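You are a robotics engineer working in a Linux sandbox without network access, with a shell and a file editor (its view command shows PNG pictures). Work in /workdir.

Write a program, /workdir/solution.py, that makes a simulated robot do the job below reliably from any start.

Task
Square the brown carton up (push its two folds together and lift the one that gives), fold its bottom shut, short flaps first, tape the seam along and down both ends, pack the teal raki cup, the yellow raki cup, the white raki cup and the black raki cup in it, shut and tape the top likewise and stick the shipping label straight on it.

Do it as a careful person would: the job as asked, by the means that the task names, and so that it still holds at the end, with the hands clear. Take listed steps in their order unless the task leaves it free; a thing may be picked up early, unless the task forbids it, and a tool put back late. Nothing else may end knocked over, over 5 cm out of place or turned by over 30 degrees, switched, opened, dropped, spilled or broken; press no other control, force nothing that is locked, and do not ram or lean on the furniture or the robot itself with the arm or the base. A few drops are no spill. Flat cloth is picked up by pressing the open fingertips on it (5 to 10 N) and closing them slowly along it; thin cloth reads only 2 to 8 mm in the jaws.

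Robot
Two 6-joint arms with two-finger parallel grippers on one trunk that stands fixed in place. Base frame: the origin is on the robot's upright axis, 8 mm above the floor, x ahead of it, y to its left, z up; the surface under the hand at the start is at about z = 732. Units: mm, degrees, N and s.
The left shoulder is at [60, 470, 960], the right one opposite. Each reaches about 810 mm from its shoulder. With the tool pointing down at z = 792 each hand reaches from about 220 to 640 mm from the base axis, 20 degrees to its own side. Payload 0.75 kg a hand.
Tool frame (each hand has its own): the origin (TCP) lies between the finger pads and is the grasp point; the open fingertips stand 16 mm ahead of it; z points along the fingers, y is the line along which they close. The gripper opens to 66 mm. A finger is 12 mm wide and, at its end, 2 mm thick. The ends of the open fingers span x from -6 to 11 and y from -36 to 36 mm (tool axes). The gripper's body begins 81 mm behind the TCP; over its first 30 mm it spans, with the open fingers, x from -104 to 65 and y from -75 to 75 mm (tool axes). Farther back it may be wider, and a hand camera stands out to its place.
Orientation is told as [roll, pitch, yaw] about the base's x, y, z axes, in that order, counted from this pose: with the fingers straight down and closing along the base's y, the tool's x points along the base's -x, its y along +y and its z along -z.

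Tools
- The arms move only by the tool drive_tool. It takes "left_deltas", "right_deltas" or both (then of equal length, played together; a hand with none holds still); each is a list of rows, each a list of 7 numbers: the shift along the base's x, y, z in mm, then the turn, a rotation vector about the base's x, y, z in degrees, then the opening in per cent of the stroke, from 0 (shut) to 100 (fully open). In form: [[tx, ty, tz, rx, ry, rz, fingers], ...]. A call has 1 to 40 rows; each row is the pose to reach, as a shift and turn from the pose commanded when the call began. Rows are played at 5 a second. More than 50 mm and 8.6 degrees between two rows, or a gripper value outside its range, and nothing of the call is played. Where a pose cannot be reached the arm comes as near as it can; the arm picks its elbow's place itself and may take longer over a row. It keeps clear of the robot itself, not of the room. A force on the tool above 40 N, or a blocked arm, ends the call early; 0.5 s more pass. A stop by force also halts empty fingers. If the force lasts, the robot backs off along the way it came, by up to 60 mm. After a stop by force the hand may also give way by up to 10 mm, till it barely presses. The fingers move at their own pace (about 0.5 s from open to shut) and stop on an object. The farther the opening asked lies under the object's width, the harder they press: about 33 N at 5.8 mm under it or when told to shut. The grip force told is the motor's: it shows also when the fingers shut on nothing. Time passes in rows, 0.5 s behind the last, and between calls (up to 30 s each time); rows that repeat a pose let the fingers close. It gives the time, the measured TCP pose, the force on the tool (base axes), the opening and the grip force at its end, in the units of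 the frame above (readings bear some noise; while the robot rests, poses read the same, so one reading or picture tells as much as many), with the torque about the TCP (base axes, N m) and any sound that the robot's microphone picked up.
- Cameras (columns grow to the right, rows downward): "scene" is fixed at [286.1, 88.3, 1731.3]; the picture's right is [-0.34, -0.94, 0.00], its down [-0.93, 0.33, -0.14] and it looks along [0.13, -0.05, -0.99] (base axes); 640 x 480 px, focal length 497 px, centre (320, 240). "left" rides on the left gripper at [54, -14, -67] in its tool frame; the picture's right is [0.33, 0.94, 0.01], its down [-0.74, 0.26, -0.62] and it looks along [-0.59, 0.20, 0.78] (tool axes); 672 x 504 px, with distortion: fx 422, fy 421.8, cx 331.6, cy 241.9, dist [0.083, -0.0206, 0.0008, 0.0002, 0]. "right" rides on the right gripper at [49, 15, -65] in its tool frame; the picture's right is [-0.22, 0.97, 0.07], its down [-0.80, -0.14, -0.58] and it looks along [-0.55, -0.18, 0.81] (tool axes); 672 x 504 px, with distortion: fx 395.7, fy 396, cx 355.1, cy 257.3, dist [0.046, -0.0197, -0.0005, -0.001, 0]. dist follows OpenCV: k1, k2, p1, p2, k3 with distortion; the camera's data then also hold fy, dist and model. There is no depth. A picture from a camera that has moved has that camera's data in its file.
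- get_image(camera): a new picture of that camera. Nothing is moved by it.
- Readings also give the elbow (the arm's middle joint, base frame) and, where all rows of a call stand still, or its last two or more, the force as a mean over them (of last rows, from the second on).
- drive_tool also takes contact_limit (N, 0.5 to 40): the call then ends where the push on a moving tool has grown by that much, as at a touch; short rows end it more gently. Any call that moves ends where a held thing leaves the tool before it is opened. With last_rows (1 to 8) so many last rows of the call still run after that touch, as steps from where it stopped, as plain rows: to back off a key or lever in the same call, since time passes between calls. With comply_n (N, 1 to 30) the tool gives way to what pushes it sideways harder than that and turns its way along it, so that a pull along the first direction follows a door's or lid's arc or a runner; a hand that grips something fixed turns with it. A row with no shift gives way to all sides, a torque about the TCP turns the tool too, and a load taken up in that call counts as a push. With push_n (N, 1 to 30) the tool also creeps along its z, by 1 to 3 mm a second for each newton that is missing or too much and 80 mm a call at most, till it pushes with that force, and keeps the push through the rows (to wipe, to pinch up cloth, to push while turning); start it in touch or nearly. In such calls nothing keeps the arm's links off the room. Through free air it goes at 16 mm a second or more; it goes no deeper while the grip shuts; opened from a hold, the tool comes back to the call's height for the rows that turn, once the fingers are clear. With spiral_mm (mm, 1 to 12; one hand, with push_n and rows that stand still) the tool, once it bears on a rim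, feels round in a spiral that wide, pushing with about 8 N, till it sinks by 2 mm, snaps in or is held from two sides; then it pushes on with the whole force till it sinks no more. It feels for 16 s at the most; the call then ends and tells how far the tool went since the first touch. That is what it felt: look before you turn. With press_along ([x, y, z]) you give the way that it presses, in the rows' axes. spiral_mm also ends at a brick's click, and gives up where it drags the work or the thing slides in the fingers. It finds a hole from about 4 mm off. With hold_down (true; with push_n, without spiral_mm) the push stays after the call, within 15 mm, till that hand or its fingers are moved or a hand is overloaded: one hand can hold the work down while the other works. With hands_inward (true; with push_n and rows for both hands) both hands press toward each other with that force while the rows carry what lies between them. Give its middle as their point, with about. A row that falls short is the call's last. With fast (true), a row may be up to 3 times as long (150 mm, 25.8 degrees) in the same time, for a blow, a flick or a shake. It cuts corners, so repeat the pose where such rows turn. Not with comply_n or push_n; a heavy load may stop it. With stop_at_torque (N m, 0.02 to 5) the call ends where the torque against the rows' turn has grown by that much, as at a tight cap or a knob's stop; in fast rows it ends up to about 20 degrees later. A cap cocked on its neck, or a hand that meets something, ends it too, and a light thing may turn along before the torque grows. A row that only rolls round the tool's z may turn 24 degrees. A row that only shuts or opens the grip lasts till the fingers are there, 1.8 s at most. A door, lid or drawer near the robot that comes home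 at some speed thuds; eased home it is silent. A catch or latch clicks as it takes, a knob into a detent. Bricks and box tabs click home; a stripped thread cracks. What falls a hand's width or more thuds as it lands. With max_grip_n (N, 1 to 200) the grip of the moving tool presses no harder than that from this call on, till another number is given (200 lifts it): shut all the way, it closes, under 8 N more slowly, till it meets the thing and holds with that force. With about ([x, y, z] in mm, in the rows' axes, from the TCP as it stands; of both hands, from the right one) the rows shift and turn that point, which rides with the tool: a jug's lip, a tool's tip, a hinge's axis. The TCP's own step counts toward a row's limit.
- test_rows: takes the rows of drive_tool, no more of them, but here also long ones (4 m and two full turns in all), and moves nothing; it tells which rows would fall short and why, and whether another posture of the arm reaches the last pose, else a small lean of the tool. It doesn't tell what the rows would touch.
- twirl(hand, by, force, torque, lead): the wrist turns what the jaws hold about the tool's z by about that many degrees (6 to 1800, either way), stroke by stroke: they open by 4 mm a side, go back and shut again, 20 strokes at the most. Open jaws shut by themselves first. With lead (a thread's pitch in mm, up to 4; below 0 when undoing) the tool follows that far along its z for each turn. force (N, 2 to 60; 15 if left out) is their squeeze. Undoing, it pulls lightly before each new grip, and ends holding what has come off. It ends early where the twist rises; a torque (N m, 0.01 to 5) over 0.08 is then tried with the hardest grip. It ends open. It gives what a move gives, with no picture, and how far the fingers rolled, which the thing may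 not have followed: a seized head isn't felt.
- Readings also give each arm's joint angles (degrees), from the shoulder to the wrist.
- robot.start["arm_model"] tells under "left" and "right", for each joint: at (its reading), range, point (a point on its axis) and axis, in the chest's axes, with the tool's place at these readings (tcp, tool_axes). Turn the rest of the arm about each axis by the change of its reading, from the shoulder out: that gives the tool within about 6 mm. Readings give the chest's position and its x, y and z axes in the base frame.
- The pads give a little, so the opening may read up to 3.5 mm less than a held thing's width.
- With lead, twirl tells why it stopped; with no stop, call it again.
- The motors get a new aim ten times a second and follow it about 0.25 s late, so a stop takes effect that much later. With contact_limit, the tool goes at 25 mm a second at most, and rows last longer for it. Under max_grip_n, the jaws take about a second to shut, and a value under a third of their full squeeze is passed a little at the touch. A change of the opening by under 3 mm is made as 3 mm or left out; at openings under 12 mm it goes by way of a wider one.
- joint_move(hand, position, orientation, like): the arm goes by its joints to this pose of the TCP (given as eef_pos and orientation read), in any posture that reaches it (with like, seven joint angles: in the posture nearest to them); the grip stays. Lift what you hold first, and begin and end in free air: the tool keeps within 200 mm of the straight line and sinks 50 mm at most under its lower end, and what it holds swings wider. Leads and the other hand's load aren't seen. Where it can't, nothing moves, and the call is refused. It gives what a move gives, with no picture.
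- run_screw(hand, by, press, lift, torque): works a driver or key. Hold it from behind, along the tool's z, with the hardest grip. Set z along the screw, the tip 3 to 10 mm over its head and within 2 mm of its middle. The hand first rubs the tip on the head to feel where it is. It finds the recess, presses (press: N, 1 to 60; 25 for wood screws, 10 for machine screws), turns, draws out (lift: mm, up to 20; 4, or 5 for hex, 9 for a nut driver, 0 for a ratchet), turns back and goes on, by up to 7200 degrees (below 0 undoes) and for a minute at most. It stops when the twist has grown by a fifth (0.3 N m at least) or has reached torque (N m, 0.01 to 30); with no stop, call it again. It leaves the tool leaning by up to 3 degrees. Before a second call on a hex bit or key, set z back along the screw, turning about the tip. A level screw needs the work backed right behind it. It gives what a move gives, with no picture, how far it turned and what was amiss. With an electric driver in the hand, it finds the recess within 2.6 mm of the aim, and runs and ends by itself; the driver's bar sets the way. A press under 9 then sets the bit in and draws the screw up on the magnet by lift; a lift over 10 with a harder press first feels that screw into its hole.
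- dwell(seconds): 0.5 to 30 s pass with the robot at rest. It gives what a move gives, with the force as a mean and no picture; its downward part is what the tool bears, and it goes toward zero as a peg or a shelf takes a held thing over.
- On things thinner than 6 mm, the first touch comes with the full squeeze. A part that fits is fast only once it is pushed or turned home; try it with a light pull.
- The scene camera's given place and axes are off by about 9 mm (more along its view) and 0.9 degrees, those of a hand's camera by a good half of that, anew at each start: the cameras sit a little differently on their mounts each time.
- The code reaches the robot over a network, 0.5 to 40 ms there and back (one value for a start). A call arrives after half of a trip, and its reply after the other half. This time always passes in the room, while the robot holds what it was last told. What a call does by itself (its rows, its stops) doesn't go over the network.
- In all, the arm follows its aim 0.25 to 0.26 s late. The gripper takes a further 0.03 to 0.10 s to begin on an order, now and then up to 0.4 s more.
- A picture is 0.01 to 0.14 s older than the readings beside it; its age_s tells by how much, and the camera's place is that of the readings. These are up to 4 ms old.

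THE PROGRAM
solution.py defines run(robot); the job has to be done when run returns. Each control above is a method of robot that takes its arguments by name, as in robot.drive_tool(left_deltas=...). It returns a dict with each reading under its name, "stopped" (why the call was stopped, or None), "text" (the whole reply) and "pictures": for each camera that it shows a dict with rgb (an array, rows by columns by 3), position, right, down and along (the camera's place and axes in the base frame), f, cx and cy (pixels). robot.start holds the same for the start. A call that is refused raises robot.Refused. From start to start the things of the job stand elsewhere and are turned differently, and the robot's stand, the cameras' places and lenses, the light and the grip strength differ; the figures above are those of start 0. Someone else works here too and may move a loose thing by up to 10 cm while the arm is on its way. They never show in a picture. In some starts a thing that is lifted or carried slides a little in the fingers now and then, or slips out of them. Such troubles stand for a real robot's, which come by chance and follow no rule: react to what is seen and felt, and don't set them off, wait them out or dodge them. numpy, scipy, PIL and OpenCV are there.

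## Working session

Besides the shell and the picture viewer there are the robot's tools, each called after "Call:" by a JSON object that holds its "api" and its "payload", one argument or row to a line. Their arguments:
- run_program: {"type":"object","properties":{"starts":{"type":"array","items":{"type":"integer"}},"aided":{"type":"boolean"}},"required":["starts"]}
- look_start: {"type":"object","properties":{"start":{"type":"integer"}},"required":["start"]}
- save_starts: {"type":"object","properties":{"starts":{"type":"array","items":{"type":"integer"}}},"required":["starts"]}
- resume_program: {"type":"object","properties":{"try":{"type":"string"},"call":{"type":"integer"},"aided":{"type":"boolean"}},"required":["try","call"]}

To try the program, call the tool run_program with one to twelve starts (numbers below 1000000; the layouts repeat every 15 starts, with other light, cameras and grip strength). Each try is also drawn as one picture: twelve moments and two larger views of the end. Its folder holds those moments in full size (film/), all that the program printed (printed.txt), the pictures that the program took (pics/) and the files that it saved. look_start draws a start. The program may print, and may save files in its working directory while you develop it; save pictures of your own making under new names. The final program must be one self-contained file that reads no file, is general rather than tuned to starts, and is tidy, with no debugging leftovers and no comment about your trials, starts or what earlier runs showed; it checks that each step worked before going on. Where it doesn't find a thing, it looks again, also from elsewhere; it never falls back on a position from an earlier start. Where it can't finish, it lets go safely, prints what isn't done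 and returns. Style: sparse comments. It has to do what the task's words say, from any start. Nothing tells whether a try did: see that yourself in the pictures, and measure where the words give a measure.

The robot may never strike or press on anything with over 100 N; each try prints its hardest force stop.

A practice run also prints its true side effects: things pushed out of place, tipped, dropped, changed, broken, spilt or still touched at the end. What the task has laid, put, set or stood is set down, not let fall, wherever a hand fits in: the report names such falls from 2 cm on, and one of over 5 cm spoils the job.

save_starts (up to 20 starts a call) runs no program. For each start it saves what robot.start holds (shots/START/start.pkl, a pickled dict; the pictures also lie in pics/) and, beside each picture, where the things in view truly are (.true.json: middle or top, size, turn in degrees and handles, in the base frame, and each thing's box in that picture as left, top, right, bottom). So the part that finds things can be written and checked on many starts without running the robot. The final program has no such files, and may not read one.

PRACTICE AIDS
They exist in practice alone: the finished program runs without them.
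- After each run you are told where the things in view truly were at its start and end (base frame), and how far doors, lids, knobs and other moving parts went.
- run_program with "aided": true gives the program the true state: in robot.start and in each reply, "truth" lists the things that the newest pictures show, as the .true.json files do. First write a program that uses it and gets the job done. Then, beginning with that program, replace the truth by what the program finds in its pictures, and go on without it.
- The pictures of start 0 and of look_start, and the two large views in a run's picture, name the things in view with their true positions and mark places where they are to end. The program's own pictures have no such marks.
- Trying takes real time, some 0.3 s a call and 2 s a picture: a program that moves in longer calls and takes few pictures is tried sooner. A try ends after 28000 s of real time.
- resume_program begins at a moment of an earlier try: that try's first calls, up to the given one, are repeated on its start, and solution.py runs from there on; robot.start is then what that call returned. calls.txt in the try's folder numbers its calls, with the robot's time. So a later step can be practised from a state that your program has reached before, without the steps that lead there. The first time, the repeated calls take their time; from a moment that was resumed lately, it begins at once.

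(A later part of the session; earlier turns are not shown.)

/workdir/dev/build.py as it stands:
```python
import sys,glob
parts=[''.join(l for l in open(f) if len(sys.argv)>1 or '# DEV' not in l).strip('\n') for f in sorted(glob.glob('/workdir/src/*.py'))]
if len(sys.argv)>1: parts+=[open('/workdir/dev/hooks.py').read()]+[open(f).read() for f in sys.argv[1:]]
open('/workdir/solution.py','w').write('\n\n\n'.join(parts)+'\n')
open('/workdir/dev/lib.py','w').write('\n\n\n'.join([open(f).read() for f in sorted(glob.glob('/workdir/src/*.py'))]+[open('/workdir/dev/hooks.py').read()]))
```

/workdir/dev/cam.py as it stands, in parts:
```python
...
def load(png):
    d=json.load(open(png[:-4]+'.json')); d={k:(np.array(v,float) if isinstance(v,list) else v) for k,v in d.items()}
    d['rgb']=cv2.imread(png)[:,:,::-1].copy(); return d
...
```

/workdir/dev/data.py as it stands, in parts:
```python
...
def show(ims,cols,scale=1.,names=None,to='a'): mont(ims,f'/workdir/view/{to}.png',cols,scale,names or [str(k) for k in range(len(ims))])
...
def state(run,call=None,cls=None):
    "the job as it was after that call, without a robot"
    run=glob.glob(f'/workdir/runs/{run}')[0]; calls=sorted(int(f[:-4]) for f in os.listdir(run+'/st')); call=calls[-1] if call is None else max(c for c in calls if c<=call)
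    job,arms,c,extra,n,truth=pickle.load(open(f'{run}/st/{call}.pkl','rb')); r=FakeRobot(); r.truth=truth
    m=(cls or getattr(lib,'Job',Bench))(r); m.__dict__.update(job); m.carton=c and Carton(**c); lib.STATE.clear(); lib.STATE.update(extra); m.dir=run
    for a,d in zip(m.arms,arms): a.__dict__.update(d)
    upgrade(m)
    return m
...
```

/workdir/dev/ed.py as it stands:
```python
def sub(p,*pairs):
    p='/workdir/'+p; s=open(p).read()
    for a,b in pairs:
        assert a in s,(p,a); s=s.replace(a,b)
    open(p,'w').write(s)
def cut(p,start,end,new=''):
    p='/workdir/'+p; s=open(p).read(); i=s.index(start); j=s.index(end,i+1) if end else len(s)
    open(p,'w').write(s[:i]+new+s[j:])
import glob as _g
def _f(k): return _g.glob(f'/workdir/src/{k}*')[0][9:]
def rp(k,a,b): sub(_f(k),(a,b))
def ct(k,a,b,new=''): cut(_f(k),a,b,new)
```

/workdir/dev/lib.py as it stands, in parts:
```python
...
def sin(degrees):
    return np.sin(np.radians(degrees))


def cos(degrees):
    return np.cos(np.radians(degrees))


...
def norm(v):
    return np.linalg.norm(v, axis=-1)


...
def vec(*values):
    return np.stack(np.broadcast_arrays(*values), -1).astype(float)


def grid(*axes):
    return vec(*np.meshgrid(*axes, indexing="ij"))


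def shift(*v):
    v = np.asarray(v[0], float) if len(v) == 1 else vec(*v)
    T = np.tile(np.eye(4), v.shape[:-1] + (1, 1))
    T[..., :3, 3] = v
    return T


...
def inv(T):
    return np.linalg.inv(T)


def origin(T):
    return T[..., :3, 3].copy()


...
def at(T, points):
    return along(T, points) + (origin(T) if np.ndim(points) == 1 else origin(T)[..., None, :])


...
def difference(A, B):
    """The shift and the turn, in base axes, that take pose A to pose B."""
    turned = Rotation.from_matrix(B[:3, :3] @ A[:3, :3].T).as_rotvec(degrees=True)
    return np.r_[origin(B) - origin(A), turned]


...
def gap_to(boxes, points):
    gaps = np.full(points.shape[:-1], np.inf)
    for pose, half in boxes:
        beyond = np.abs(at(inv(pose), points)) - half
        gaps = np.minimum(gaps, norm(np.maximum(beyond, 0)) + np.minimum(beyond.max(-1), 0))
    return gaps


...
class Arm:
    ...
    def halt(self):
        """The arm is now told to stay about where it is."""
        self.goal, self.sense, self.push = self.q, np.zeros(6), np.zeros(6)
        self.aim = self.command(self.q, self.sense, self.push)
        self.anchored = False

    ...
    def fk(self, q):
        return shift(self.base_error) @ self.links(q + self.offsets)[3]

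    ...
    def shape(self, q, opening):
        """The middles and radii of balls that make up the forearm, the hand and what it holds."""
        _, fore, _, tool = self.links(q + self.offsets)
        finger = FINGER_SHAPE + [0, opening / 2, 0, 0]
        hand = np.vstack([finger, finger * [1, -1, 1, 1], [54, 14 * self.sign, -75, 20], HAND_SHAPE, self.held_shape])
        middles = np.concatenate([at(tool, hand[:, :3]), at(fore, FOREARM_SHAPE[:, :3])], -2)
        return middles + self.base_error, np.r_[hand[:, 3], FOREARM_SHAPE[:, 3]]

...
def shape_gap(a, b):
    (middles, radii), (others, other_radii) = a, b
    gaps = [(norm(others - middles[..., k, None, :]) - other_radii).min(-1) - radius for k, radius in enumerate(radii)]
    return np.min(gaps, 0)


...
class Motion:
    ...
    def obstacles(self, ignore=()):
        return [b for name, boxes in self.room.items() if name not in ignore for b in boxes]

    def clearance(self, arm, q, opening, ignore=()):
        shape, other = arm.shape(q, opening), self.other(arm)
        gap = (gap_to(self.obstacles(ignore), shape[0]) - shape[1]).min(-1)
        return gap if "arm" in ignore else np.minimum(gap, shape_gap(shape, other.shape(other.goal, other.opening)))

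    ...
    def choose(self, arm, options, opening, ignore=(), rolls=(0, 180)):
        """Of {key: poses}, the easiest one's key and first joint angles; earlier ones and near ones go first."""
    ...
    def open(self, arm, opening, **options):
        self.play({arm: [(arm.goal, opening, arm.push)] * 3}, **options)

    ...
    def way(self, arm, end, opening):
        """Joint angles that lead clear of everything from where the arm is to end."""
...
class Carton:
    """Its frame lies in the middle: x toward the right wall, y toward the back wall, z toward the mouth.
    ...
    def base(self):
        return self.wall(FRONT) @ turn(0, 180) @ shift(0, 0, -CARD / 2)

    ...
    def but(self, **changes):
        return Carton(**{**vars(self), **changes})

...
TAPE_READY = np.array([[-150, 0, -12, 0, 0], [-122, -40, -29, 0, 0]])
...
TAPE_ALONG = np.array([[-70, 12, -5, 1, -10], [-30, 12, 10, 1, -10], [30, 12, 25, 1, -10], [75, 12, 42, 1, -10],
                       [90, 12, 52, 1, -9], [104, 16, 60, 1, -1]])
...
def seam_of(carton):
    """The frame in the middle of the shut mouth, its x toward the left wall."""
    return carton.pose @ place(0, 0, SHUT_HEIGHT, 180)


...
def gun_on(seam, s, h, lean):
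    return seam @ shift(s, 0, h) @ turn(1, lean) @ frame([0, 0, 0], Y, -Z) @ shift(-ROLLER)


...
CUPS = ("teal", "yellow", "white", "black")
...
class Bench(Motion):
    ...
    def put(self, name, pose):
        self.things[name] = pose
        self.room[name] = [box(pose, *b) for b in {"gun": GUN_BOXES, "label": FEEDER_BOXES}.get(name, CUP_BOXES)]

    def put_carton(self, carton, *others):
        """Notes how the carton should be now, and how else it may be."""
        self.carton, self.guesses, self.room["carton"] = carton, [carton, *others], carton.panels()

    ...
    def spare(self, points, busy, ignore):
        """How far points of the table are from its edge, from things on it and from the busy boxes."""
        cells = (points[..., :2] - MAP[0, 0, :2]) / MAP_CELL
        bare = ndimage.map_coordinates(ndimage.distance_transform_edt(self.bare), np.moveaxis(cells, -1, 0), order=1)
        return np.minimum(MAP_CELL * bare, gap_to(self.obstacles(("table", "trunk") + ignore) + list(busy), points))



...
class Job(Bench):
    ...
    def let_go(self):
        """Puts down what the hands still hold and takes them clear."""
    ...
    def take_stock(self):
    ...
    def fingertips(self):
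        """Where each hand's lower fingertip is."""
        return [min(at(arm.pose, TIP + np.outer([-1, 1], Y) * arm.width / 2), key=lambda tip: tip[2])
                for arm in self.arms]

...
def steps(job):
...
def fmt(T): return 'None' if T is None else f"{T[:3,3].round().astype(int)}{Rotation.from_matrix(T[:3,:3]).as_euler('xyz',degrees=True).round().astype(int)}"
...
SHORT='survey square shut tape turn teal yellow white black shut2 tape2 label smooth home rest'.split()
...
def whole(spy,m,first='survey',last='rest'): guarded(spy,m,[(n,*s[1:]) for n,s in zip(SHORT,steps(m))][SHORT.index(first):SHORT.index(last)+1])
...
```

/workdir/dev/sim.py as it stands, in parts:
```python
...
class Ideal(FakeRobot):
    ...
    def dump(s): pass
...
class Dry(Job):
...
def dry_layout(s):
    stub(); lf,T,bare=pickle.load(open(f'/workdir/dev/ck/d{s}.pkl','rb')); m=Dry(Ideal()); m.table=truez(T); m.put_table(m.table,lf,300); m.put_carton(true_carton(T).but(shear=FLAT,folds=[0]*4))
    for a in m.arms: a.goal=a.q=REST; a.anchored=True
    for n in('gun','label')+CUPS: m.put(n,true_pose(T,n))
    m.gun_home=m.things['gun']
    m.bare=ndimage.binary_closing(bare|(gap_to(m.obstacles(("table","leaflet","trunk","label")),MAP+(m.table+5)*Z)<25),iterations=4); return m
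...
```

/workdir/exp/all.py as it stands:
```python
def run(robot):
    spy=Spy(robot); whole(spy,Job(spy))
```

```bash
cd /workdir && cat src/60_holds.py; sed -n 80,151p src/20_arm.py
```

```text
# ------------------------------------------------- how the hands take hold

TAPING_PITCH = 49
GUN_HOLDS = {pitch: shift(0, 0, vec(110, 0)) @ gun_grip(49, 0, pitch) for pitch in (TAPING_PITCH, 57, 66, 75, 85)}
GUN_SHAPE = np.array([[x, 0, 0, 18] for x in range(-50, 70, 25)] + [[205, -15, 0, 27], [234, -33, 0, 20]]
                     + [[130 + 30 * cos(a), 26 + 30 * sin(a), 0, 33] for a in range(0, 360, 60)])
CUP_SHAPE = [[0, 0, z, 25] for z in (17, 33)]
LABEL_SHAPE = [[x, 0, z, 25] for x in (-20, 20) for z in (25, 60, 95)]

# The roller's way: along the seam, above the top, the gun's lean, its push along and up.
TAPE_READY = np.array([[-150, 0, -12, 0, 0], [-122, -40, -29, 0, 0]])
TAPE_UP = np.array([[-110, -15, -29, 4.5, 2], [-110, 0, -28, 4.5, 2], [-109, 14, -27, 3, 2], [-99, 17, -25, 3, 1],
                    [-97, 12, -23, 3, -5], [-92, 12, -22, 3, -8], [-89, 12, -20, 2.5, -13]])
TAPE_ALONG = np.array([[-70, 12, -5, 1, -10], [-30, 12, 10, 1, -10], [30, 12, 25, 1, -10], [75, 12, 42, 1, -10],
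                       [90, 12, 52, 1, -9], [104, 16, 60, 1, -1]])
TAPE_DOWN = np.array([[115, 12, 66, 1, 0], [115, -4, 66, 0.5, -1], [110, -5, 66, -3, -1], [110, -12, 66, -4, -1],
                      [110, -23, 66, -4.5, -1]])
TAPE_OFF = np.array([[130, -30, 50, 0, 0], [170, -20, 50, 0, 0], [170, 60, 30, 0, 0]])


# The way of the fingertips that hold the label: along it from its middle, above it, their pitch.
LABEL_PEEL = np.array([[-78, 40], [-70, 0], [-43, 0], [-45, 3], [-60, 10], [-85, 30], [-100, 70], [-100, 110]])
LABEL_LAY = np.array([[-39, 80, 10], [-37, 45, 5], [-37, 35, 5], [-38, 28, 8], [-39, 20, 13], [-40, 12, 20], [-41, 8, 27],
                      [-70, 9, 27], [-100, 60, 27]])


def poke(base, u, w, side, lean, opening, tilt=0):
    """A hand leaning in from one side (1: right), its lower fingertip u along and w above the base."""
    return base @ shift(u, 0, w) @ turn(0, tilt) @ pointing([0, 0, 0], 90 + 90 * side, 90 - lean, 90 * side) \
        @ shift(0, opening / 2, 0)


def left_fold(base, gap=0, up=0):
    return poke(base, -LENGTH / 2 - 1.5 - gap, up, -1, 45, 0)


def right_fold(base, shear, lean=20, tilt=0, gap=0, up=0):
    return poke(base, LENGTH / 2 + WIDTH * cos(shear) + gap, CARD + WIDTH * sin(shear) + up, 1, lean, STROKE, tilt)


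def lip_pinch(carton, slant, fold=0, pitch=0, back=0, side=BACK):
    """The fingers on both faces of an open long flap, in its middle, slanting in from the left."""
    hand = frame([0, 0, 0], [(1 - side) * sin(slant), -cos(slant), 0], X) @ shift(0, 0, -back)
    return carton.flap(side, fold) @ shift(0, 56, 0) @ turn(0, pitch) @ hand


def dab(arm, points):
    """The fingertips on the points, as steeply as the arm can reach them."""
    out = (points - arm.shoulder)[..., :2]
    pitch = np.interp(norm(out), [590, 650, 710], [78, 63, 49])
    return pointing(points, atan2(out[..., 1], out[..., 0]), pitch, 90 * arm.sign)


def tipping(start, end, angles, foot, lift):
    """Poses of a carton that goes from one spot to another as it tips (0: mouth up, 90: lying, 180: mouth down)."""
    spots = np.concatenate([[start], between(start, end, len(angles) - 1)])
    heights = np.maximum(foot * cos(angles), -OPEN_HEIGHT * cos(angles)) + (WIDTH / 2 + CARD) * sin(angles)
    return spots @ shift(0, 0, heights + lift) @ turn(0, angles)


def short_push(carton, side, fold, gap=0):
    """One finger's pad on the outside of a short flap; the finger's side would slide on it."""
    out, sign = carton.wall(side)[:3, 2], 2 - side
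    return pointing(at(carton.flap(side, fold), [0, 60, 2 + gap]), atan2(-out[1], -out[0]), 55,
                    sign * np.interp(fold, [45, 85], [90, 118])) @ shift(0, 11 * sign, 0)


def short_hold(carton, fold, gap=0):
    """Both fingertips on the right flap, from far out."""
    return pointing(at(carton.flap(RIGHT, fold), [0, 40, 5 + gap]), heading(carton.pose) + 180, 30)


def short_span(carton, fold, gap=0):
    """From above, with one fingertip on each short flap."""
    x, y = carton.pose[:3, 0], carton.pose[:3, 1]
    return frame(at(carton.flap(LEFT, fold), [0, 62.5, 2 + gap]) + 34 * x - 5 * y, -Z, y) @ shift(-TIP)


def long_pinch(carton, side, fold, slant, back=0):
    """The fingers on both faces of a long flap, near its corner."""
    return carton.flap(side, fold) @ frame([77, 52, 0], [-sin(slant), -cos(slant), 0], -Y) @ shift(0, 0, -back)


def clasp(carton, around, gap):
    """Both fingertips on the left wall, steeply enough for their pads to grip it."""
    return carton.wall(LEFT) @ pointing(vec(max(-45, 25 * sin(around) - 61), 0, 3 + gap), around, 77)


def pivot(carton, askew, pitch, gap):
    """The shut fingers opposite the clasp, for the carton to turn about."""
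    return pointing(origin(carton.wall(RIGHT) @ shift(45, 0, 5 + gap)), heading(carton.pose) + 180 + askew, pitch)


def seam_of(carton):
    """The frame in the middle of the shut mouth, its x toward the left wall."""
    return carton.pose @ place(0, 0, SHUT_HEIGHT, 180)


def press(seam, s, aside, h, askew, pitch):
    return seam @ pointing(vec(s, aside, h + 6 * cos(pitch)), askew, pitch)


def gun_on(seam, s, h, lean):
    return seam @ shift(s, 0, h) @ turn(1, lean) @ frame([0, 0, 0], Y, -Z) @ shift(-ROLLER)


def cup_pinch(side, tilt):
    """The fingers on both sides of a cup's wall, toward the cup's y (side 1) or -y."""
    return shift(0, 19.5 * side, CUP_HEIGHT - 1) @ turn(1, 180 - tilt) @ shift(-TIP[0], 0, 0)


def cup_clasp(slant, roll, spin=0):
    """The fingers round a cup's sleeve, slanting from its mouth (0) toward its foot (180)."""
    return shift(0, 0, 27) @ turn(2, spin) @ turn(1, 180 - slant) @ turn(2, roll) @ shift(0, 0, -4 - abs(spin) / 5)


CUP_RIGHTING = [cup_clasp(43, 0), cup_clasp(48, 180)]


def down_into(carton, berth):
    """The ways of a cup down to its place in the carton, leaning so that the gripper misses the flaps."""
    u, w = np.sign(berth)
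    spot = carton.pose @ place(*berth, 6 - SHUT_HEIGHT, 90 * w)
    return [spot @ shift(0, 0, vec(180, 110, 25, 3)) @ turn(0, vec(lean, lean / 2, 0, 0) - 6 * u * w) @ turn(1, vec(6, 3, 0, 0))
            for lean in (0, 14, -14)]
        """The ideal arm's joint angles for a pose, with the wrist bent one way (1) or the other (-1)."""
        w = at(T, [0, 0, -HAND]) - self.shoulder
        a, b = norm(UPPER_ARM), FOREARM
        d = np.clip(norm(w), 50, a + b - 1e-3)
        waist, lean = atan2(w[..., 1], w[..., 0]), atan2(norm(w[..., :2]), w[..., 2])
        upper = lean - np.degrees(np.arccos((a * a + d * d - b * b) / (2 * a * d))) - atan2(*UPPER_ARM[::2])
        fore = lean + np.degrees(np.arccos((b * b + d * d - a * a) / (2 * b * d)))
        M = turn(1, -fore) @ turn(2, -waist) @ T
        roll, twist = atan2(bent * M[..., 1, 2], bent * M[..., 0, 2]), atan2(bent * M[..., 2, 1], -bent * M[..., 2, 0])
        bend = bent * atan2(norm(M[..., :2, 2]), M[..., 2, 2])
        return vec(self.sign * waist, upper, fore - upper, self.sign * roll, bend, self.sign * twist)

    def fk(self, q):
        return shift(self.base_error) @ self.links(q + self.offsets)[3]

    def camera(self, q, mount):
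        return self.fk(q) @ nudged(mount, self.camera_error)

    def ik(self, T, bent=None):
        bent = bent or np.sign(self.goal[4] + self.offsets[4])
        return self.solve(shift(-self.base_error) @ T, bent) - self.offsets

    @staticmethod
    def margin(q):
        """Degrees left to the nearest joint stop, to the stretched elbow or to the straight wrist."""
        return np.minimum(np.minimum(q - LIMITS[:, 0], LIMITS[:, 1] - q).min(-1), np.abs(q[..., 4]) - 5)

    def shape(self, q, opening):
        """The middles and radii of balls that make up the forearm, the hand and what it holds."""
        _, fore, _, tool = self.links(q + self.offsets)
        finger = FINGER_SHAPE + [0, opening / 2, 0, 0]
        hand = np.vstack([finger, finger * [1, -1, 1, 1], [54, 14 * self.sign, -75, 20], HAND_SHAPE, self.held_shape])
        middles = np.concatenate([at(tool, hand[:, :3]), at(fore, FOREARM_SHAPE[:, :3])], -2)
        return middles + self.base_error, np.r_[hand[:, 3], FOREARM_SHAPE[:, 3]]

    def command(self, q, sense, push):
        """The pose to ask for so that the joints come to q and the tool exerts push (N, N mm)."""
        upper, fore, wrist, tool = self.links(q)
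        s = self.sign
        axes = np.array([s * Z, upper[:3, 1], upper[:3, 1], s * fore[:3, 2], wrist[:3, 1], s * tool[:3, 2]])
        pivots = np.array([origin(T) for T in (upper, upper, fore, wrist, wrist, wrist)])

        def torque(point, force, last=5):
            return (np.cross(point - pivots, force) * axes).sum(1) * (np.arange(6) <= last) / 1000

        weight = (torque(at(upper, [21, 0, 228]), -7.8 * Z, 1) + torque(at(fore, [0, 0, 187]), -7.2 * Z, 2)
                  + torque(at(tool, [-10, 0, -95]), -7.8 * Z))
        load = torque(origin(tool), push[:3]) + axes @ push[3:] / 1000
        load += torque(at(tool, self.load[1]), self.load[0] * Z)
        return self.links(q - SAG * weight + GIVE * load + (LAG + RUB * np.abs(load - weight)) * sense)[3]

    def strength(self, direction):
        """The hardest push that way which the arm does not take for being blocked."""
        slack, taut = [origin(self.command(self.goal, self.sense, np.r_[f * direction, 0, 0, 0])) for f in (0, 10)]
        return 10 * 57 / norm(taut - slack)

    def to(self, poses, opening=None, push=(0, 0, 0)):
        """A leg for Motion.move through the poses, with the fingers the way round that they are now."""
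        poses = np.reshape(poses, (-1, 4, 4))
        if poses[0, :3, 0] @ self.target[:3, 0] < 0:
            poses = poses @ turn(2, 180)
        pushes = np.zeros((len(poses), 6))
        pushes[:, :np.shape(push)[-1]] = push
        return Leg(self, poses, self.opening if opening is None else opening, pushes)

    @property
    def pose(self):
        return self.fk(self.q)

    @property
    def target(self):
        return self.fk(self.goal)
```

```bash
cd /workdir && ./p <<'E'
for run,cs in(('118_start110',list(range(253,260))+list(range(286,294))),):
  for c in cs:
    m=state(run,c); R=m.right; base=m.carton.base@shift(9,0,0)
    print(c,'tip',at(inv(base),m.fingertips()[1]),'aim-told',difference(R.told,R.aim)[:3],'F',R.force,'q',R.q, 'L tip',at(inv(base),m.fingertips()[0]),m.left.force)
m=state('118_start110',255); R=m.right
sh=R.shape(R.q,66)
for n,b in m.room.items(): print(n,(gap_to(b,sh[0])-sh[1]).min().round(),end='; ')
print(shape_gap(sh,m.left.shape(m.left.q,0)))
im=cv2.imread(glob.glob('/workdir/runs/118_start110/my/257_*.png')[0]); show([im],1,1.6)
E
```

```text
253 tip [243.1  -5.3  68.7] aim-told [ 7.1  4.3 22.1] F [ 2.1  1.3 -0.8] q [ 47.2  18.  115.   18.5  29.9  57.1] L tip [-117.3    0.9   69. ] [-3.   1.   0.9]
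254 tip [236.6  -5.3   5.4] aim-told [ 8.8  6.6 16.1] F [-1.3 -1.5  0.8] q [ 47.6  27.8 114.8  25.3  20.7  49.9] L tip [-115.6    0.    14.9] [-2.2  1.3  1.5]
255 tip [235.5  -6.4  -0.7] aim-told [7.4 3.1 4.2] F [ -9.9 -14.1  28.9] q [ 47.5  28.8 114.8  28.2  19.8  47.1] L tip [-114.3   -0.8    0.6] [-5.8  5.6  9.2]
256 tip [235.6  -6.7  -0.5] aim-told [4.4 4.7 9.5] F [-3.1 -5.   8.8] q [ 47.4  28.7 114.9  28.8  19.8  46.6] L tip [-114.1   -0.9    0.9] [0.6 1.7 5.4]
257 tip [235.6  -6.7  -0.5] aim-told [4.4 4.7 9.5] F [-3.1 -5.   8.8] q [ 47.4  28.7 114.9  28.8  19.8  46.6] L tip [-114.1   -0.9    0.9] [0.6 1.7 5.4]
258 tip [235.6  -6.7  -0.5] aim-told [4.4 4.7 9.5] F [-1.6 -4.2  8. ] q [ 47.4  28.7 114.9  28.8  19.8  46.6] L tip [-114.    -0.8    0.9] [-0.2  1.7  4.5]
259 tip [235.6  -6.7  -0.5] aim-told [4.4 4.7 9.5] F [-2.3 -4.5  8. ] q [ 47.4  28.7 114.9  29.   19.9  46.4] L tip [-163.5   -1.5   48.3] [ 0.9  0.6 -2.5]
286 tip [240.1  -1.9  78.9] aim-told [ 2.9  2.8 12.2] F [ 1.1  1.6 -0.4] q [ 47.6  17.2 113.7  14.8  31.3  61.2] L tip [-117.9   -0.5   69.3] [-2.2  0.2  1.1]
287 tip [235.2   0.2  15.5] aim-told [3.4 7.2 6.4] F [-0.4 -1.9  1.3] q [ 47.8  26.6 114.   19.2  21.9  56.1] L tip [-115.6    0.    15.2] [-1.7  0.7  0.2]
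288 tip [236.2  -1.4  -0.5] aim-told [3.6 5.2 4.6] F [-2.7 -2.6  5.3] q [ 47.9  29.  114.   21.1  20.1  53.9] L tip [-114.3   -0.8    0.8] [-6.3  4.7  8.6]
289 tip [236.   -1.4  -0.6] aim-told [3.9 5.4 0.9] F [-4.8 -7.8 14. ] q [ 47.8  29.  114.   21.6  20.1  53.2] L tip [-114.2   -0.7    0.8] [-3.8  3.9  7.8]
290 tip [236.   -1.4  -0.7] aim-told [3.9 5.5 0.9] F [ -6.2 -10.2  16.9] q [ 47.8  29.  114.   21.6  20.1  53.4] L tip [-114.2   -0.6    0.7] [-4.3  5.5  7.7]
291 tip [233.3   0.2   5. ] aim-told [ 4.7  7.5 14.8] F [ 0.8  0.9 -1.5] q [ 47.8  28.2 114.   21.1  20.   53.8] L tip [-114.    -0.6    0.8] [-4.3  4.8  7.4]
292 tip [233.7   0.    6.1] aim-told [ 5.   7.7 15.7] F [-0.4  0.1 -0.8] q [ 47.8  28.1 114.   21.   20.3  53.9] L tip [-114.    -0.6    0.8] [-3.7  5.2  7.2]
293 tip [233.6   0.3   8. ] aim-told [ 4.7  7.7 14.7] F [ 0.6  0.4 -1.4] q [ 47.8  27.8 114.   21.   20.5  53.9] L tip [-114.    -0.6    0.8] [-4.2  3.8  7.6]
trunk 56.0; table -2.0; leaflet 284.0; carton 7.0; label 40.0; white 44.0; teal 60.0; yellow 114.0; black 153.0; gun 579.0; 280.06033313463513
```

View /workdir/view/a.png

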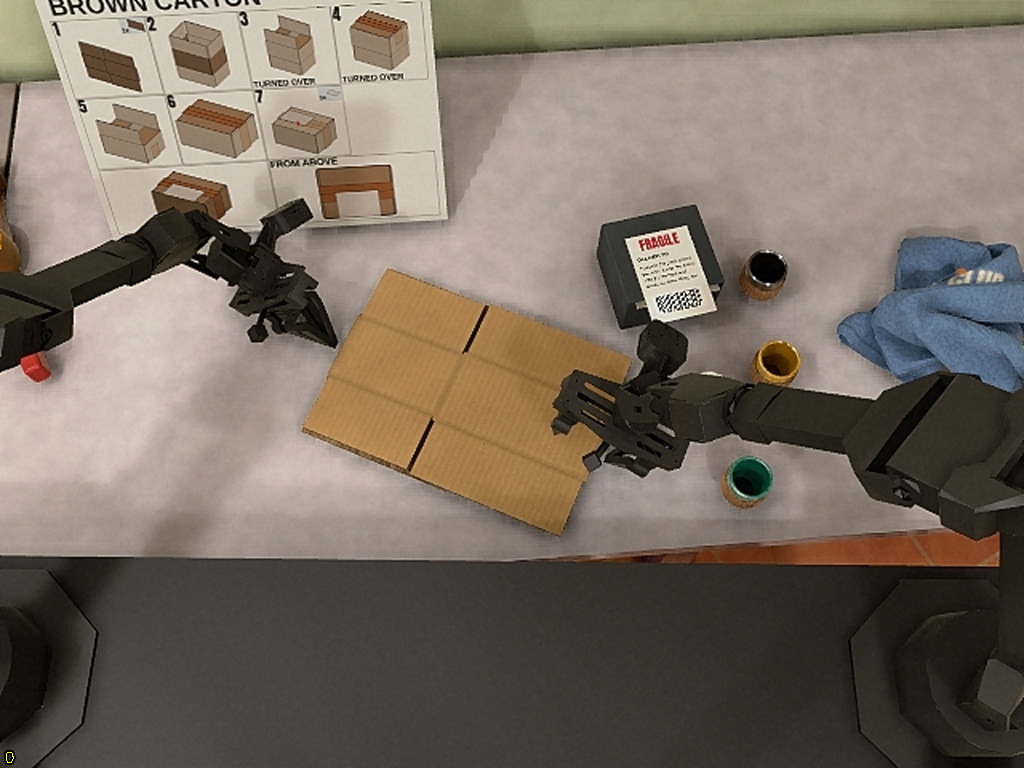

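```bash
cd /workdir && ./p <<'E'
for run,cs in(('118_start110',[160,170,174,175,176,177,178,179,180,186,187,190,191,195,196,227,228,229,240,243,249,250]),('118_start119',[600,603,604,605,606,607,615,616,619,620,630,640])):
  for c in cs:
    m=state(run,c); R=m.right
    print(c,'R err',difference(R.target,R.pose),'aim-told',difference(R.told,R.aim)[:3],R.anchored,'L err',difference(m.left.target,m.left.pose)[:3],m.left.anchored)
E
grep -h 'commanded pose' runs/1*/out.txt | sed -E 's/#[0-9]+ //; s/[0-9]+/N/g' | sort | uniq -c
```

```text
160 R err [-0.9 -1.  -1.5 -0.2  0.2  0.1] aim-told [ 3.8 -0.7  5.3] True L err [ 0.1 -0.2 -1. ] True
170 R err [-0.7 -0.8  0.6  0.   0.2 -0.2] aim-told [10.1  0.6 20.4] True L err [-0.8 -0.2 -1. ] True
174 R err [-0.6 -0.8  0.7  0.   0.2 -0.2] aim-told [10.   0.6 20.3] True L err [ 0.1 -0.8 -0.2] True
175 R err [-0.6 -0.8  0.7  0.   0.2 -0.2] aim-told [10.   0.6 20.3] True L err [ 0.4 -0.7 -0.4] True
176 R err [-0.6 -0.8  0.7  0.   0.2 -0.2] aim-told [10.   0.6 20.3] True L err [0. 0. 0.] False
177 R err [-0.6 -0.8  0.7  0.   0.2 -0.2] aim-told [10.   0.6 20.3] True L err [0. 0. 0.] False
178 R err [-5.4  0.4 -9.5  0.6  1.2  0. ] aim-told [ 4.5 -1.9 12.4] True L err [ 0.6 -0.9 -0. ] False
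179 R err [-6.  -0.2 -9.5  0.5  1.4 -0.1] aim-told [ 5.1 -1.3 12.4] True L err [-3.   0.9 -3.6] False
180 R err [-6.  -0.3 -9.5  0.5  1.4 -0.1] aim-told [ 5.1 -1.2 12.4] True L err [-1.7  0.6  1.7] True
186 R err [-6.  -0.3 -9.5  0.5  1.5 -0.1] aim-told [ 5.1 -1.2 12.4] True L err [ 1.  -0.9  1.6] True
187 R err [-6.  -0.3 -9.5  0.5  1.5 -0.1] aim-told [ 5.1 -1.2 12.4] True L err [ 1.  -0.9  1.6] True
190 R err [ -4.    1.7 -10.    1.1   0.5   0.6] aim-told [ 4.8  2.8 20. ] True L err [ 1.  -0.9  1.6] True
191 R err [-5.8 -0.7 -9.5  1.2  0.2  0.4] aim-told [ 6.9 -0.1 13.7] True L err [ 1.  -0.9  1.6] True
195 R err [-5.9 -0.5 -9.9  1.4  0.3  0.4] aim-told [ 6.9 -0.3 14.1] True L err [ 1.3 -1.4 -1.6] True
196 R err [-5.9 -0.5 -9.9  1.4  0.3  0.4] aim-told [ 6.9 -0.3 14.1] True L err [ 0.6 -0.5 -1.8] True
227 R err [ -6.   -0.5 -10.    1.4   0.3   0.4] aim-told [ 7.  -0.3 14.2] True L err [0.7 0.2 0. ] True
228 R err [-6.5  1.8 -9.1  1.2  0.6  0.7] aim-told [ 6.   2.2 16.8] True L err [ 0.7  0.1 -0.1] True
229 R err [-7.4  0.7 -9.8  0.9  0.8  0.7] aim-told [ 8.   4.8 19.5] True L err [-0.   1.  -0.2] True
240 R err [-3.8  0.2 -7.7  1.4  0.4  0.4] aim-told [12.   6.5 31. ] True L err [-0.   1.8  0.2] True
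243 R err [-6.4  0.9 -8.   0.7  1.1  0.8] aim-told [ 6.7 -1.6 27.6] True L err [-0.   1.8  0.2] True
249 R err [-5.9 -0.3 -9.6  0.9  1.2  0.9] aim-told [ 7.4  4.2 22.1] True L err [ 0.8 -0.4 -1. ] True
250 R err [-5.6 -0.4 -9.6  0.9  1.1  0.8] aim-told [ 7.1  4.3 22.1] True L err [ 0.8 -0.4 -1. ] True
600 R err [ 0.9  1.4 -0.4 -0.2  0.   0.2] aim-told [-0.7 -3.1  3.8] True L err [-0.1  0.3 -0.4] True
603 R err [ 0.9  1.2 -0.4 -0.2  0.   0.1] aim-told [-0.7 -2.9  3.8] True L err [-0.9 -0.2 -1. ] True
604 R err [ 0.9  1.2 -0.4 -0.2  0.   0.1] aim-told [-0.7 -2.9  3.8] True L err [0. 0. 0.] False
605 R err [ 0.9  1.2 -0.4 -0.2  0.   0.1] aim-told [-0.7 -2.9  3.8] True L err [0. 0. 0.] False
606 R err [ 0.7  0.3 -0.5 -0.4  0.1  0.1] aim-told [-0.5 -2.   3.9] True L err [-1.  -0.2 -0.7] False
607 R err [ 0.7  0.3 -0.5 -0.4  0.1  0.1] aim-told [-0.5 -2.   3.9] True L err [-4.5  0.5 -5.5] False
615 R err [ 0.7  0.3 -0.5 -0.4  0.1  0.1] aim-told [-0.5 -2.   3.9] True L err [ 0.9  0.3 -0.1] True
616 R err [ 3.3  2.8 -0.7  0.2 -0.1  0.1] aim-told [-4.7 -0.1 12.2] True L err [ 0.9  0.3 -0.1] True
619 R err [ 3.9  3.5  0.1  0.3  0.  -0.2] aim-told [-5.3 -0.8 11.4] True L err [ 0.9  0.3 -0.1] True
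620 R err [ 2.1  2.3  0.9 -0.1 -0.1 -0.1] aim-told [-1.7 -3.2  4. ] True L err [ 0.9  0.3 -0.1] True
630 R err [ 1.8  2.5  1.2  0.1 -0.1 -0. ] aim-told [-1.4 -3.4  3.7] True L err [-0.9 -0.5 -1. ] True
640 R err [3.  2.6 1.1 0.2 0.1 0.3] aim-told [-2.7 -4.4  2.3] True L err [-0.5 -0.6 -3.7] True
      2 >> heard: thud | stopped in row N (left hand): the held thing left the tool; the commanded pose is now the measured one
      7 >> stopped in row N (left hand): the held thing left the tool; the commanded pose is now the measured one
      3 >> stopped in row N (right hand): the force on the tool passed its limit at N N (the readings are from after the stop); the commanded pose is now the measured one
      1 >> stopped in row N (right hand): the held thing left the tool; the commanded pose is now the measured one
      2 RETRY stopped in row N (left hand): the held thing left the tool; the commanded pose is now the measured one ['set_upN', 'squareN', 'make_roomN', 'park_gunN', 'take_gunN', 'moveN', 'playN']
      2 RETRY stopped in row N (left hand): the held thing left the tool; the commanded pose is now the measured one ['tapeN', 'present_gunN', 'reachN', 'goN', 'playN']
      5 RETRY stopped in row N (left hand): the held thing left the tool; the commanded pose is now the measured one ['tapeN', 'present_gunN', 'take_gunN', 'moveN', 'playN']
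      2 RETRY stopped in row N (right hand): the force on the tool passed its limit at N N (the readings are from after the stop); the commanded pose is now the measured one ['set_upN', 'squareN', '<genexpr>N', '<genexpr>N', 'crackN', 'moveN', 'playN']
      1 RETRY stopped in row N (right hand): the force on the tool passed its limit at N N (the readings are from after the stop); the commanded pose is now the measured one ['shutN', 'fold_long_flapsN', 'bendN', 'moveN', 'playN']
      1 RETRY stopped in row N (right hand): the held thing left the tool; the commanded pose is now the measured one ['set_upN', 'squareN', 'make_roomN', 'park_cupN', 'cup_wayN', 'reachN', 'goN', 'playN']
```

```bash
cd /workdir && python - <<'E'
import sys; sys.path.insert(0,'dev')
from ed import *
rp('25','''                for arm in paths:
                    arm.halt()
''','''                for arm in self.arms if reply["stopped"] else paths:
                    arm.halt()
''')
E
python dev/build.py exp/all.py; sed -n '/===== tape/,$p' runs/118_start118/out.txt | cut -c1-200 | head -12; ./p <<'E'
for c in(345,346,347):
    m=state('118_start118',c); L=m.left
    print(c,L.held,L.goal,fmt(L.target),fmt(m.things['gun']))
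seam=seam_of(m.carton)
key,q=m.choose(L,{0:gun_on(seam,*np.r_[TAPE_READY[:1],TAPE_ALONG[:4]].T[:3])@L.grip},0,("carton","arm"),(0,))
print(q,fmt(L.fk(q)))
line=np.linspace(L.goal,q,12); print(m.clearance(L,line,L.width))
for k in range(4):
    N=m.way(L,q,0); print(N.round(), norm(np.diff(N,axis=0)*vec(9,9,7,3,4,2)).sum())
print(state('118_start118',348).left.q)
E
```

```text
#337 ===== tape t 772.4
#343 spot gun 1 [405 442 774][ 0  0 14] 0.29 [0.1 0.8 0.5 0.8]
#345 grasp tape gun left 21.8
#348 >> heard: thud | stopped in row 8 (left hand): the held thing left the tool; the commanded pose is now the measured one
#348 RETRY stopped in row 8 (left hand): the held thing left the tool; the commanded pose is now the measured one ['tape2114', 'present_gun2087', 'reach503', 'go490', 'play427']
#368 carton [408 116 862][   0    0 -129] 90 [48. 87. 48. 87.] 0.94 off[-0.1 -1.  -0.1 -0.1 -0.1  0.7] true 90 [48.2 86.5 48.2 86.5]
#375 spot gun 2 [371  31 774][  0   0 -65] 0.15 [-150.6  213.8    1.5  173.9]
#411 spot gun 9 [ 641 -228  774][  0   0 167] 0.2 [119.5 -45.3   1.5  45.6]
#411 RETRY the gun is not to be seen ['take_stock1537', 'seek1395']
#428 carton [408 116 862][   0    0 -129] 90 [48. 87. 48. 87.] 0.94 off[-0.4 -1.  -0.1 -0.1 -0.1  0.8] true 90 [48.2 86.5 48.2 86.5]
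#436 spot gun 2 [335  -7 774][  0   0 -42] 0.16 [-186.7  175.6    1.5 -163.4]
#472 spot gun 9 [ 643 -227  774][  0   0 167] 0.19 [121.2 -44.8   1.5  45.8]
345 gun [ 11.1  23.9 138.4  36.9 -26.8 163.5] [452 453 774][180 -41  14] [405 442 774][ 0  0 14]
346 gun [ 11.1   1.9 136.8  99.2 -17.1  98. ] [452 453 882][180 -41  14] [405 442 774][ 0  0 14]
347 gun [53.9 18.1 78.  38.4  7.8 76.7] [ 430  -55 1152][-104  -27 -143] [405 442 774][ 0  0 14]
[ 82.8  27.6  55.2 -35.   70.9  37.6] [ 244  -79 1087][164  39 126]
[137.1 131.8 128.2 127.4 125.7  88.3  60.1  43.3  40.9  51.9  64.1  31.8]
[[ 54.  18.  78.  38.   8.  77.]
 [ 83.  28.  55. -35.  71.  38.]] 467.6845168664394
[[ 54.  18.  78.  38.   8.  77.]
 [ 83.  28.  55. -35.  71.  38.]] 467.6845168664394
[[ 54.  18.  78.  38.   8.  77.]
 [ 83.  28.  55. -35.  71.  38.]] 467.6845168664394
[[ 54.  18.  78.  38.   8.  77.]
 [ 83.  28.  55. -35.  71.  38.]] 467.6845168664394
[60.9 19.9 72.2 22.7 22.9 67.9]
```

```bash
cd /workdir; cat dev/sim.py; cat dev/tfall.py; cat dev/d.sh; cat src/40_carton.py
```

```text
# offline: whole job with a robot that follows exactly, stubbed vision and optional random mishaps
from data import *
import traceback,random
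class Ideal(FakeRobot):
    fresh={}; n=0; p=0; last={'clock':0}; loud=False
    class Refused(Exception): pass
    def box(s): return np.eye(4),0
    def log(s,*a):
        if a[0] in('RETRY','FAILED') or s.loud: print('  ',s.n,*a)
    def pic(s,*a): pass
    def dump(s): pass
    def __getattr__(s,n):
        def call(**k):
            s.n+=1; return dict(stopped='mishap' if n=='drive_tool' and random.random()<s.p else None,text='')
        return call
class Dry(Job):
    def take(m,r): m.heard='rip snap'; return r
    def play(m,paths,**k):
        for a,p in paths.items():
            a.q=p[-1][0]; a.width=p[-1][1] or (a.width if a.held else 4)
        Job.play(m,paths,**k)
    def grasp(m,a,what,lo,hi,f=200): m.open(a,0); a.width=(lo+hi)/2
    def see_label(m): m.look(m.left,origin(seam_of(m.carton)),280*Z); return seam_of(m.carton)@shift(0,-26,0)
    def picture(m,a): return None
    def find(m,name,*a): return m.things[name],.5
    def crack(m,base,h):
        m.move(m.left.to(left_fold(base)),m.right.to(right_fold(base,2))); return 0
    def choose(m,a,options,o,ig=(),rolls=(0,180)):
        try: k,q=Job.choose(m,a,options,o,ig,rolls)
        except Failed: print('  NO',a.name,{k:why(m,a,p,o,ig,rolls) for k,p in list(options.items())[:8]}); raise
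        w=why(m,a,options[k],o,ig,rolls)
        if int(w[:3])<m.tight: print('  tight',a.name,'/'.join(f.name for f in traceback.extract_stack()[-5:-2]),k,w)
        return k,q
    tight=4
def stub():
    lib.cuplog=lib.rep=lib.lablog=lib.rollerlog=lib.off=lib.coff=lambda *a:0
    lib.fit_carton=lambda v,b,g,*a:(g[0],.95); lib.agreement=lambda *a:.9; lib.taped=lambda *a:True
    lib.find_pinch=lambda *a:(np.zeros(3),1)
    lib.find_grip=lambda *a:(gun_grip(40,0,35),1.7)
def why(m,a,p,o=24,ig=(),rolls=(0,180)):
    p=np.reshape(p,(-1,4,4)); e,q0=m.rate(a,p,o,ig,rolls)
    if e>12: return '%3d     '%e
    if a.fk(q0)[:3,0]@p[0][:3,0]<0: p=p@turn(2,180)
    q=a.ik(p,np.sign(q0[4])); sh=a.shape(q,o); g={n:(gap_to(b,sh[0])-sh[1]).min(-1) for n,b in m.room.items() if n not in ig}; n=min(g,key=lambda n:g[n].min())
    mg=np.minimum(q-LIMITS[:,0],LIMITS[:,1]-q)
    return '%3d%-5s'%(max(e,-99),n[:3]+str(g[n].argmin()) if g[n].min()<e+3 else 'j%d@%d'%(mg.min(0).argmin(),mg.min(1).argmin()) if mg.min()<e+3 else 'sg%d'%np.abs(q[:,4]).argmin())
def dry(run,call=None):
    m=state(run,call,Dry); m.robot=Ideal(); stub(); return m
def dry_layout(s):
    stub(); lf,T,bare=pickle.load(open(f'/workdir/dev/ck/d{s}.pkl','rb')); m=Dry(Ideal()); m.table=truez(T); m.put_table(m.table,lf,300); m.put_carton(true_carton(T).but(shear=FLAT,folds=[0]*4))
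    for a in m.arms: a.goal=a.q=REST; a.anchored=True
    for n in('gun','label')+CUPS: m.put(n,true_pose(T,n))
    m.gun_home=m.things['gun']
    m.bare=ndimage.binary_closing(bare|(gap_to(m.obstacles(("table","leaflet","trunk","label")),MAP+(m.table+5)*Z)<25),iterations=4); return m
def shake(m,seed):
    "another stand height, calibration, and noisy outcomes"
    r=np.random.default_rng(seed); C=pickle.load(open('/workdir/dev/ck/offsets.pkl','rb'))
    for k,a in enumerate(m.arms): a.offsets,a.base_error,a.mount=C[r.integers(len(C))][k]
    D=shift(*r.normal(0,3,2),r.uniform(729,749)-m.table); m.table+=D[2,3]
    for n in('table','leaflet'): m.room[n]=[(D@p,h) for p,h in m.room[n]]
    for n in list(m.things): m.put(n,D@m.things[n])
    m.gun_home=m.things['gun']; m.put_carton(m.carton.but(pose=D@m.carton.pose)); last=[None]
    def fit(v,b,g,*a):
        c=g[0]
        if last[0] is None or distance(last[0],c.pose)>1:
            o=shift(origin(c.pose)); k=1 if c.shear>FLAT else .4; c=c.but(pose=o@place(*r.normal(1,4*k,2),0,r.normal(0,1.8*k))@inv(o)@c.pose)
        last[0]=c.pose; return c,.95
    lib.fit_carton=fit; g=[gun_grip(45,0,33),gun_grip(48,0,47)][r.integers(2)]; lib.find_grip=lambda *a:(g,1.7)
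if __name__=='__main__':
    for s in eval(sys.argv[1]):
        t=time.time(); random.seed(s); m=dry_layout(s%15); m.robot.p=float(sys.argv[2]) if len(sys.argv)>2 else 0
        if s>=15: shake(m,s); m.tight=0
        if m.robot.p: lib.retried=lambda m,e: 'mishap' in str(e) or retried(m,e); m.tight=0
        try: whole(m.robot,m,'square')
        except Exception: print(traceback.format_exc()[-420:])
        print('layout',s,s%15,m.robot.n,'calls',round(time.time()-t),'s',flush=True)
from sim import *
rng=np.random.default_rng(int(sys.argv[1])); bad=0
for k in range(int(sys.argv[2])):
    m=dry('093_start32',789); m.tight=-9; m.berths={'teal':vec(-34,30,0),'yellow':vec(34,30,0)}; m.lost[:]=[]
    for n in CUPS: m.room.pop(n,0)
    for a in m.arms: a.hold(None)
    m.rest()
    while 1:
        x,y,yaw=(628,-101,38) if k==0 else rng.uniform([260,-400,0],[640,200,360])
        if m.spare(vec(x,y,m.table+25)[None],(),())[0]>30 or k==0: break
    m.put('white',tumbled(x,y,m.table,yaw,90)); n0=m.robot.n; t=time.time()
    try: m.pack('white'); print('ok',m.robot.n-n0,round(time.time()-t),end='; ')
    except Failed as e: print('\nFAIL',np.round([x,y,yaw]),{n:round(gap_to(b,vec(x,y,m.table+25))[()]) for n,b in m.room.items() if n in('carton','label','leaflet','trunk')})
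#!/bin/bash
# digest of dry runs
cat ${@:-/tmp/s1.txt /tmp/s2.txt} | python3 -c "
import sys,re
b=[];n=0
for l in sys.stdin:
    l=re.sub(r' +',' ',l.strip())
    if l.startswith('layout'):
        n+=1
        if b: print(' '.join(l.split()[1:3]),' ; '.join(b)[:420])
        b=[]
    else:
        l=re.sub(r'^\d+ ','',l).replace(\"'\",'').replace(', reach502, choose29, choose396','').replace('hand has no room to work','room'); l=re.sub(r'(?<=[a-z>_]{4})\d{2,}','',l).replace(', reach, choose, choose','')
        if l.startswith('FAILED'): l='FAILED'
        if l not in b: b.append(l)
print(n,'runs')"
# ------------------------------------------------------------------ carton

LENGTH, WIDTH, CARD, FLAP = 190.0, 140.0, 3.5, 70.8
SHUT_HEIGHT, OPEN_HEIGHT = 47.5, 116.4
FRONT, RIGHT, BACK, LEFT = SIDES = range(4)
CREASES = (45.7, 41.7, 45.7, 41.7)
FLAT = 2.0
# The folds to which the flaps spring back: the short ones creased, then the front one, then all.
CREASED, HALF_SHUT, SHUT, TAPED = (0, 56, 0, 56), (41, 87, 5, 87), (48, 87, 48, 87), (90, 90, 90, 90)


class Carton:
    """Its frame lies in the middle: x toward the right wall, y toward the back wall, z toward the mouth.

    The mouth is the end that is worked on. The folds are its four flaps' angles; the other end is open or sealed.
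    """

    def __init__(self, pose, shear, folds=(0, 0, 0, 0), sealed=False):
        self.pose, self.shear, self.folds, self.sealed = pose, shear, np.array(folds, float), sealed

    @staticmethod
    def lying(base, shear):
        """The carton with the middle of its front wall on base and the mouth toward that frame's -y."""
        return Carton(base @ shift(WIDTH / 2 * cos(shear), 0, CARD + WIDTH / 2 * sin(shear)) @ turn(0, 90), shear)

    @property
    def base(self):
        return self.wall(FRONT) @ turn(0, 180) @ shift(0, 0, -CARD / 2)

    @property
    def foot(self):
        return SHUT_HEIGHT if self.sealed else OPEN_HEIGHT

    def but(self, **changes):
        return Carton(**{**vars(self), **changes})

    def wall(self, side):
        """The frame in the middle of a wall's card: z outward, y toward the mouth."""
        if side % 2:
            middle = place(LENGTH / 2, 0, 0, self.shear)
        else:
            middle = shift(-WIDTH / 2 * vec(cos(self.shear), sin(self.shear), 0))
        return self.pose @ turn(2, side // 2 * 180) @ middle @ turn(0, 90) @ shift(0, 0, CARD / 2)

    def flap(self, side, fold=None, end=1):
        """The frame in the middle of a flap's crease: z outward, y toward its free edge."""
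        fold = self.folds[..., side] if fold is None else fold
        return self.wall(side) @ turn(2, 90 - 90 * end) @ shift(0, CREASES[side], 0) @ turn(0, -fold)

    def panels(self):
        boxes = []
        for side in SIDES:
            half = vec((WIDTH if side % 2 else LENGTH) / 2, CREASES[side], CARD / 2)
            boxes.append((self.wall(side), half))
            for hinge in (self.flap(side), self.flap(side, 90 * self.sealed, -1)):
                boxes.append((hinge @ shift(0, FLAP / 2, 0), vec(half[0] - 2.9, FLAP / 2, CARD / 2)))
        return boxes
```

```bash
cd /workdir && cat > dev/tmove.py <<'E'
# dry: a thing is moved by 50..100 mm while the arm is on its way. usage: tmove.py what layouts n
from sim import *
import copy
what=sys.argv[1]; N=int(sys.argv[3]); lib.retried=lambda m,e:0
def snapshot(s,last):
    f=f'/tmp/snap_{s}_{last}.pkl'; m=dry_layout(s); m.tight=-99
    if last=='survey': return m
    if not os.path.exists(f):
        whole(m.robot,m,'square',last); pickle.dump(({k:v for k,v in vars(m).items() if k not in('robot','left','right','arms','carton','guesses')},[vars(a) for a in m.arms],vars(m.carton)),open(f,'wb'))
    j,A,c=pickle.load(open(f,'rb')); vars(m).update(j); m.put_carton(Carton(**c))
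    for a,d in zip(m.arms,A): vars(a).update(d)
    return m
Dry.choose=Job.choose
tot=bad=0
for s in eval(sys.argv[2]):
    rng=np.random.default_rng(s)
    for k in range(N):
        last={'cup':'turn','cup0':'survey','gun0':'survey','gun':'shut','label':'tape2'}.get(what) or ['survey','square','shut','tape','turn','black','shut2','tape2'][k%8]
        m=snapshot(s,last); name=CUPS[k%4] if what.startswith('cup') else what.strip('0')
        for _ in range(99):
            a,d=rng.uniform(0,360),rng.uniform(50,100); D=shift(d*cos(a),d*sin(a),0)
            P=np.vstack([at(D@p,grid([-1,0,1],[-1,0,1],[0]).reshape(-1,3)*h) for p,h in m.room[name]]); P[:,2]=np.minimum(P[:,2],m.table+25)
            if gap_to(m.obstacles(('table',name)),P).min()>8 and (name=='label' or (m.spare(P,(),(name,))>0).mean()>.9): break
        else: continue
        if name=='carton': m.put_carton(m.carton.but(pose=D@m.carton.pose))
        else: m.put(name,D@m.things[name])
        where=origin(m.carton.pose if name=='carton' else m.things[name])[:2].round(); tot+=1; gaps={n:round(gap_to(b,P).min()) for n,b in m.room.items() if n not in(name,'table') and gap_to(b,P).min()<70}
        i=SHORT.index(last)+1; step=(m.pack,name) if what=='cup' else steps(m)[i][1:]
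        try:
            try: step[0](*step[1:])
            except Failed: m.let_go(); m.take_stock(); step[0](*step[1:])
        except Failed as e:
            bad+=1; print(s,k,last,name,where,gaps,e,[f.name for f in traceback.extract_tb(e.__traceback__)][1:5],flush=True)
print(what,bad,'of',tot)
E
cd dev; time (python tmove.py cup 'range(0,15,2)' 12 > /tmp/a.txt 2>&1 &  python tmove.py cup 'range(1,15,2)' 12 > /tmp/b.txt 2>&1; wait); cat /tmp/a.txt /tmp/b.txt | cut -c1-190
```

```text
0 9 turn yellow [ 657. -155.] {'leaflet': 55} the right hand has no room to work ['pack', 'take_cup', 'approach', 'come']
4 6 turn white [596. -31.] {'leaflet': 52} the right hand has no room to work ['pack', 'take_cup', 'approach', 'come']
4 10 turn white [550.  -7.] {} the right hand has no room to work ['pack', 'take_cup', 'approach', 'come']
14 11 turn black [ 651. -108.] {'leaflet': 34} the right hand has no room to work ['pack', 'take_cup', 'approach', 'come']
cup 4 of 96
cup 0 of 84
real	3m14.555s
user	5m59.507s
sys	0m0.817s
```

```bash
cd /workdir/dev; time ( (python tmove.py gun 'range(15)' 6;  python tmove.py label 'range(15)' 4 ) > /tmp/a.txt 2>&1 &  (python tmove.py gun0 'range(15)' 3 ) > /tmp/b.txt 2>&1; wait); cat /tmp/a.txt /tmp/b.txt | cut -c1-190
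```

```text
Still running in the background as job /tmp/bash_jobs.1000/e7e5b6f447bf (pid 23707).
```

```bash
cat /tmp/a.txt /tmp/b.txt | cut -c1-190; cd /workdir/dev; (python tmove.py carton 'range(15)' 16 > /tmp/c.txt 2>&1 &) ; (python tmove.py cup0 'range(15)' 3 > /tmp/d.txt 2>&1 &)
```

```text
6 2 shut gun [382. 439.] {'leaflet': 20} the left hand has no room to work ['tape', 'present_gun', 'park_gun', 'take_gun']
8 2 shut gun [386. 562.] {} the left hand has no room to work ['tape', 'present_gun', 'park_gun', 'take_gun']
13 2 shut gun [385. 530.] {'black': 16} the left hand has no room to work ['tape', 'present_gun', 'park_gun', 'take_gun']
gun 3 of 90
0 0 tape2 label [ 384. -232.] {} the right hand has no room to work ['stick_label', 'take_label', 'approach', 'come']
0 3 tape2 label [ 357. -238.] {} the right hand has no room to work ['stick_label', 'take_label', 'approach', 'come']
1 2 tape2 label [554. -80.] {'carton': 66} the right hand has no room to work ['stick_label', 'take_label', 'approach', 'come']
11 2 tape2 label [579. -72.] {'leaflet': 19} the right hand has no room to work ['stick_label', 'take_label', 'approach', 'come']
label 4 of 60
5 1 survey gun [272. 351.] {'trunk': 21, 'carton': 13} the left hand has no room to work ['set_up', 'square', 'make_room', 'park_gun']
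6 2 survey gun [382. 439.] {'leaflet': 20, 'carton': 55} the left hand has no room to work ['set_up', 'square', 'make_room', 'park_gun']
8 2 survey gun [386. 562.] {} the left hand has no room to work ['set_up', 'square', 'make_room', 'park_gun']
11 1 survey gun [372. 404.] {'leaflet': 56, 'carton': 15} the left hand has no room to work ['set_up', 'square', 'make_room', 'park_gun']
11 2 survey gun [369. 392.] {'leaflet': 59, 'carton': 15} the left hand has no room to work ['set_up', 'square', 'make_room', 'park_gun']
gun0 5 of 45
```

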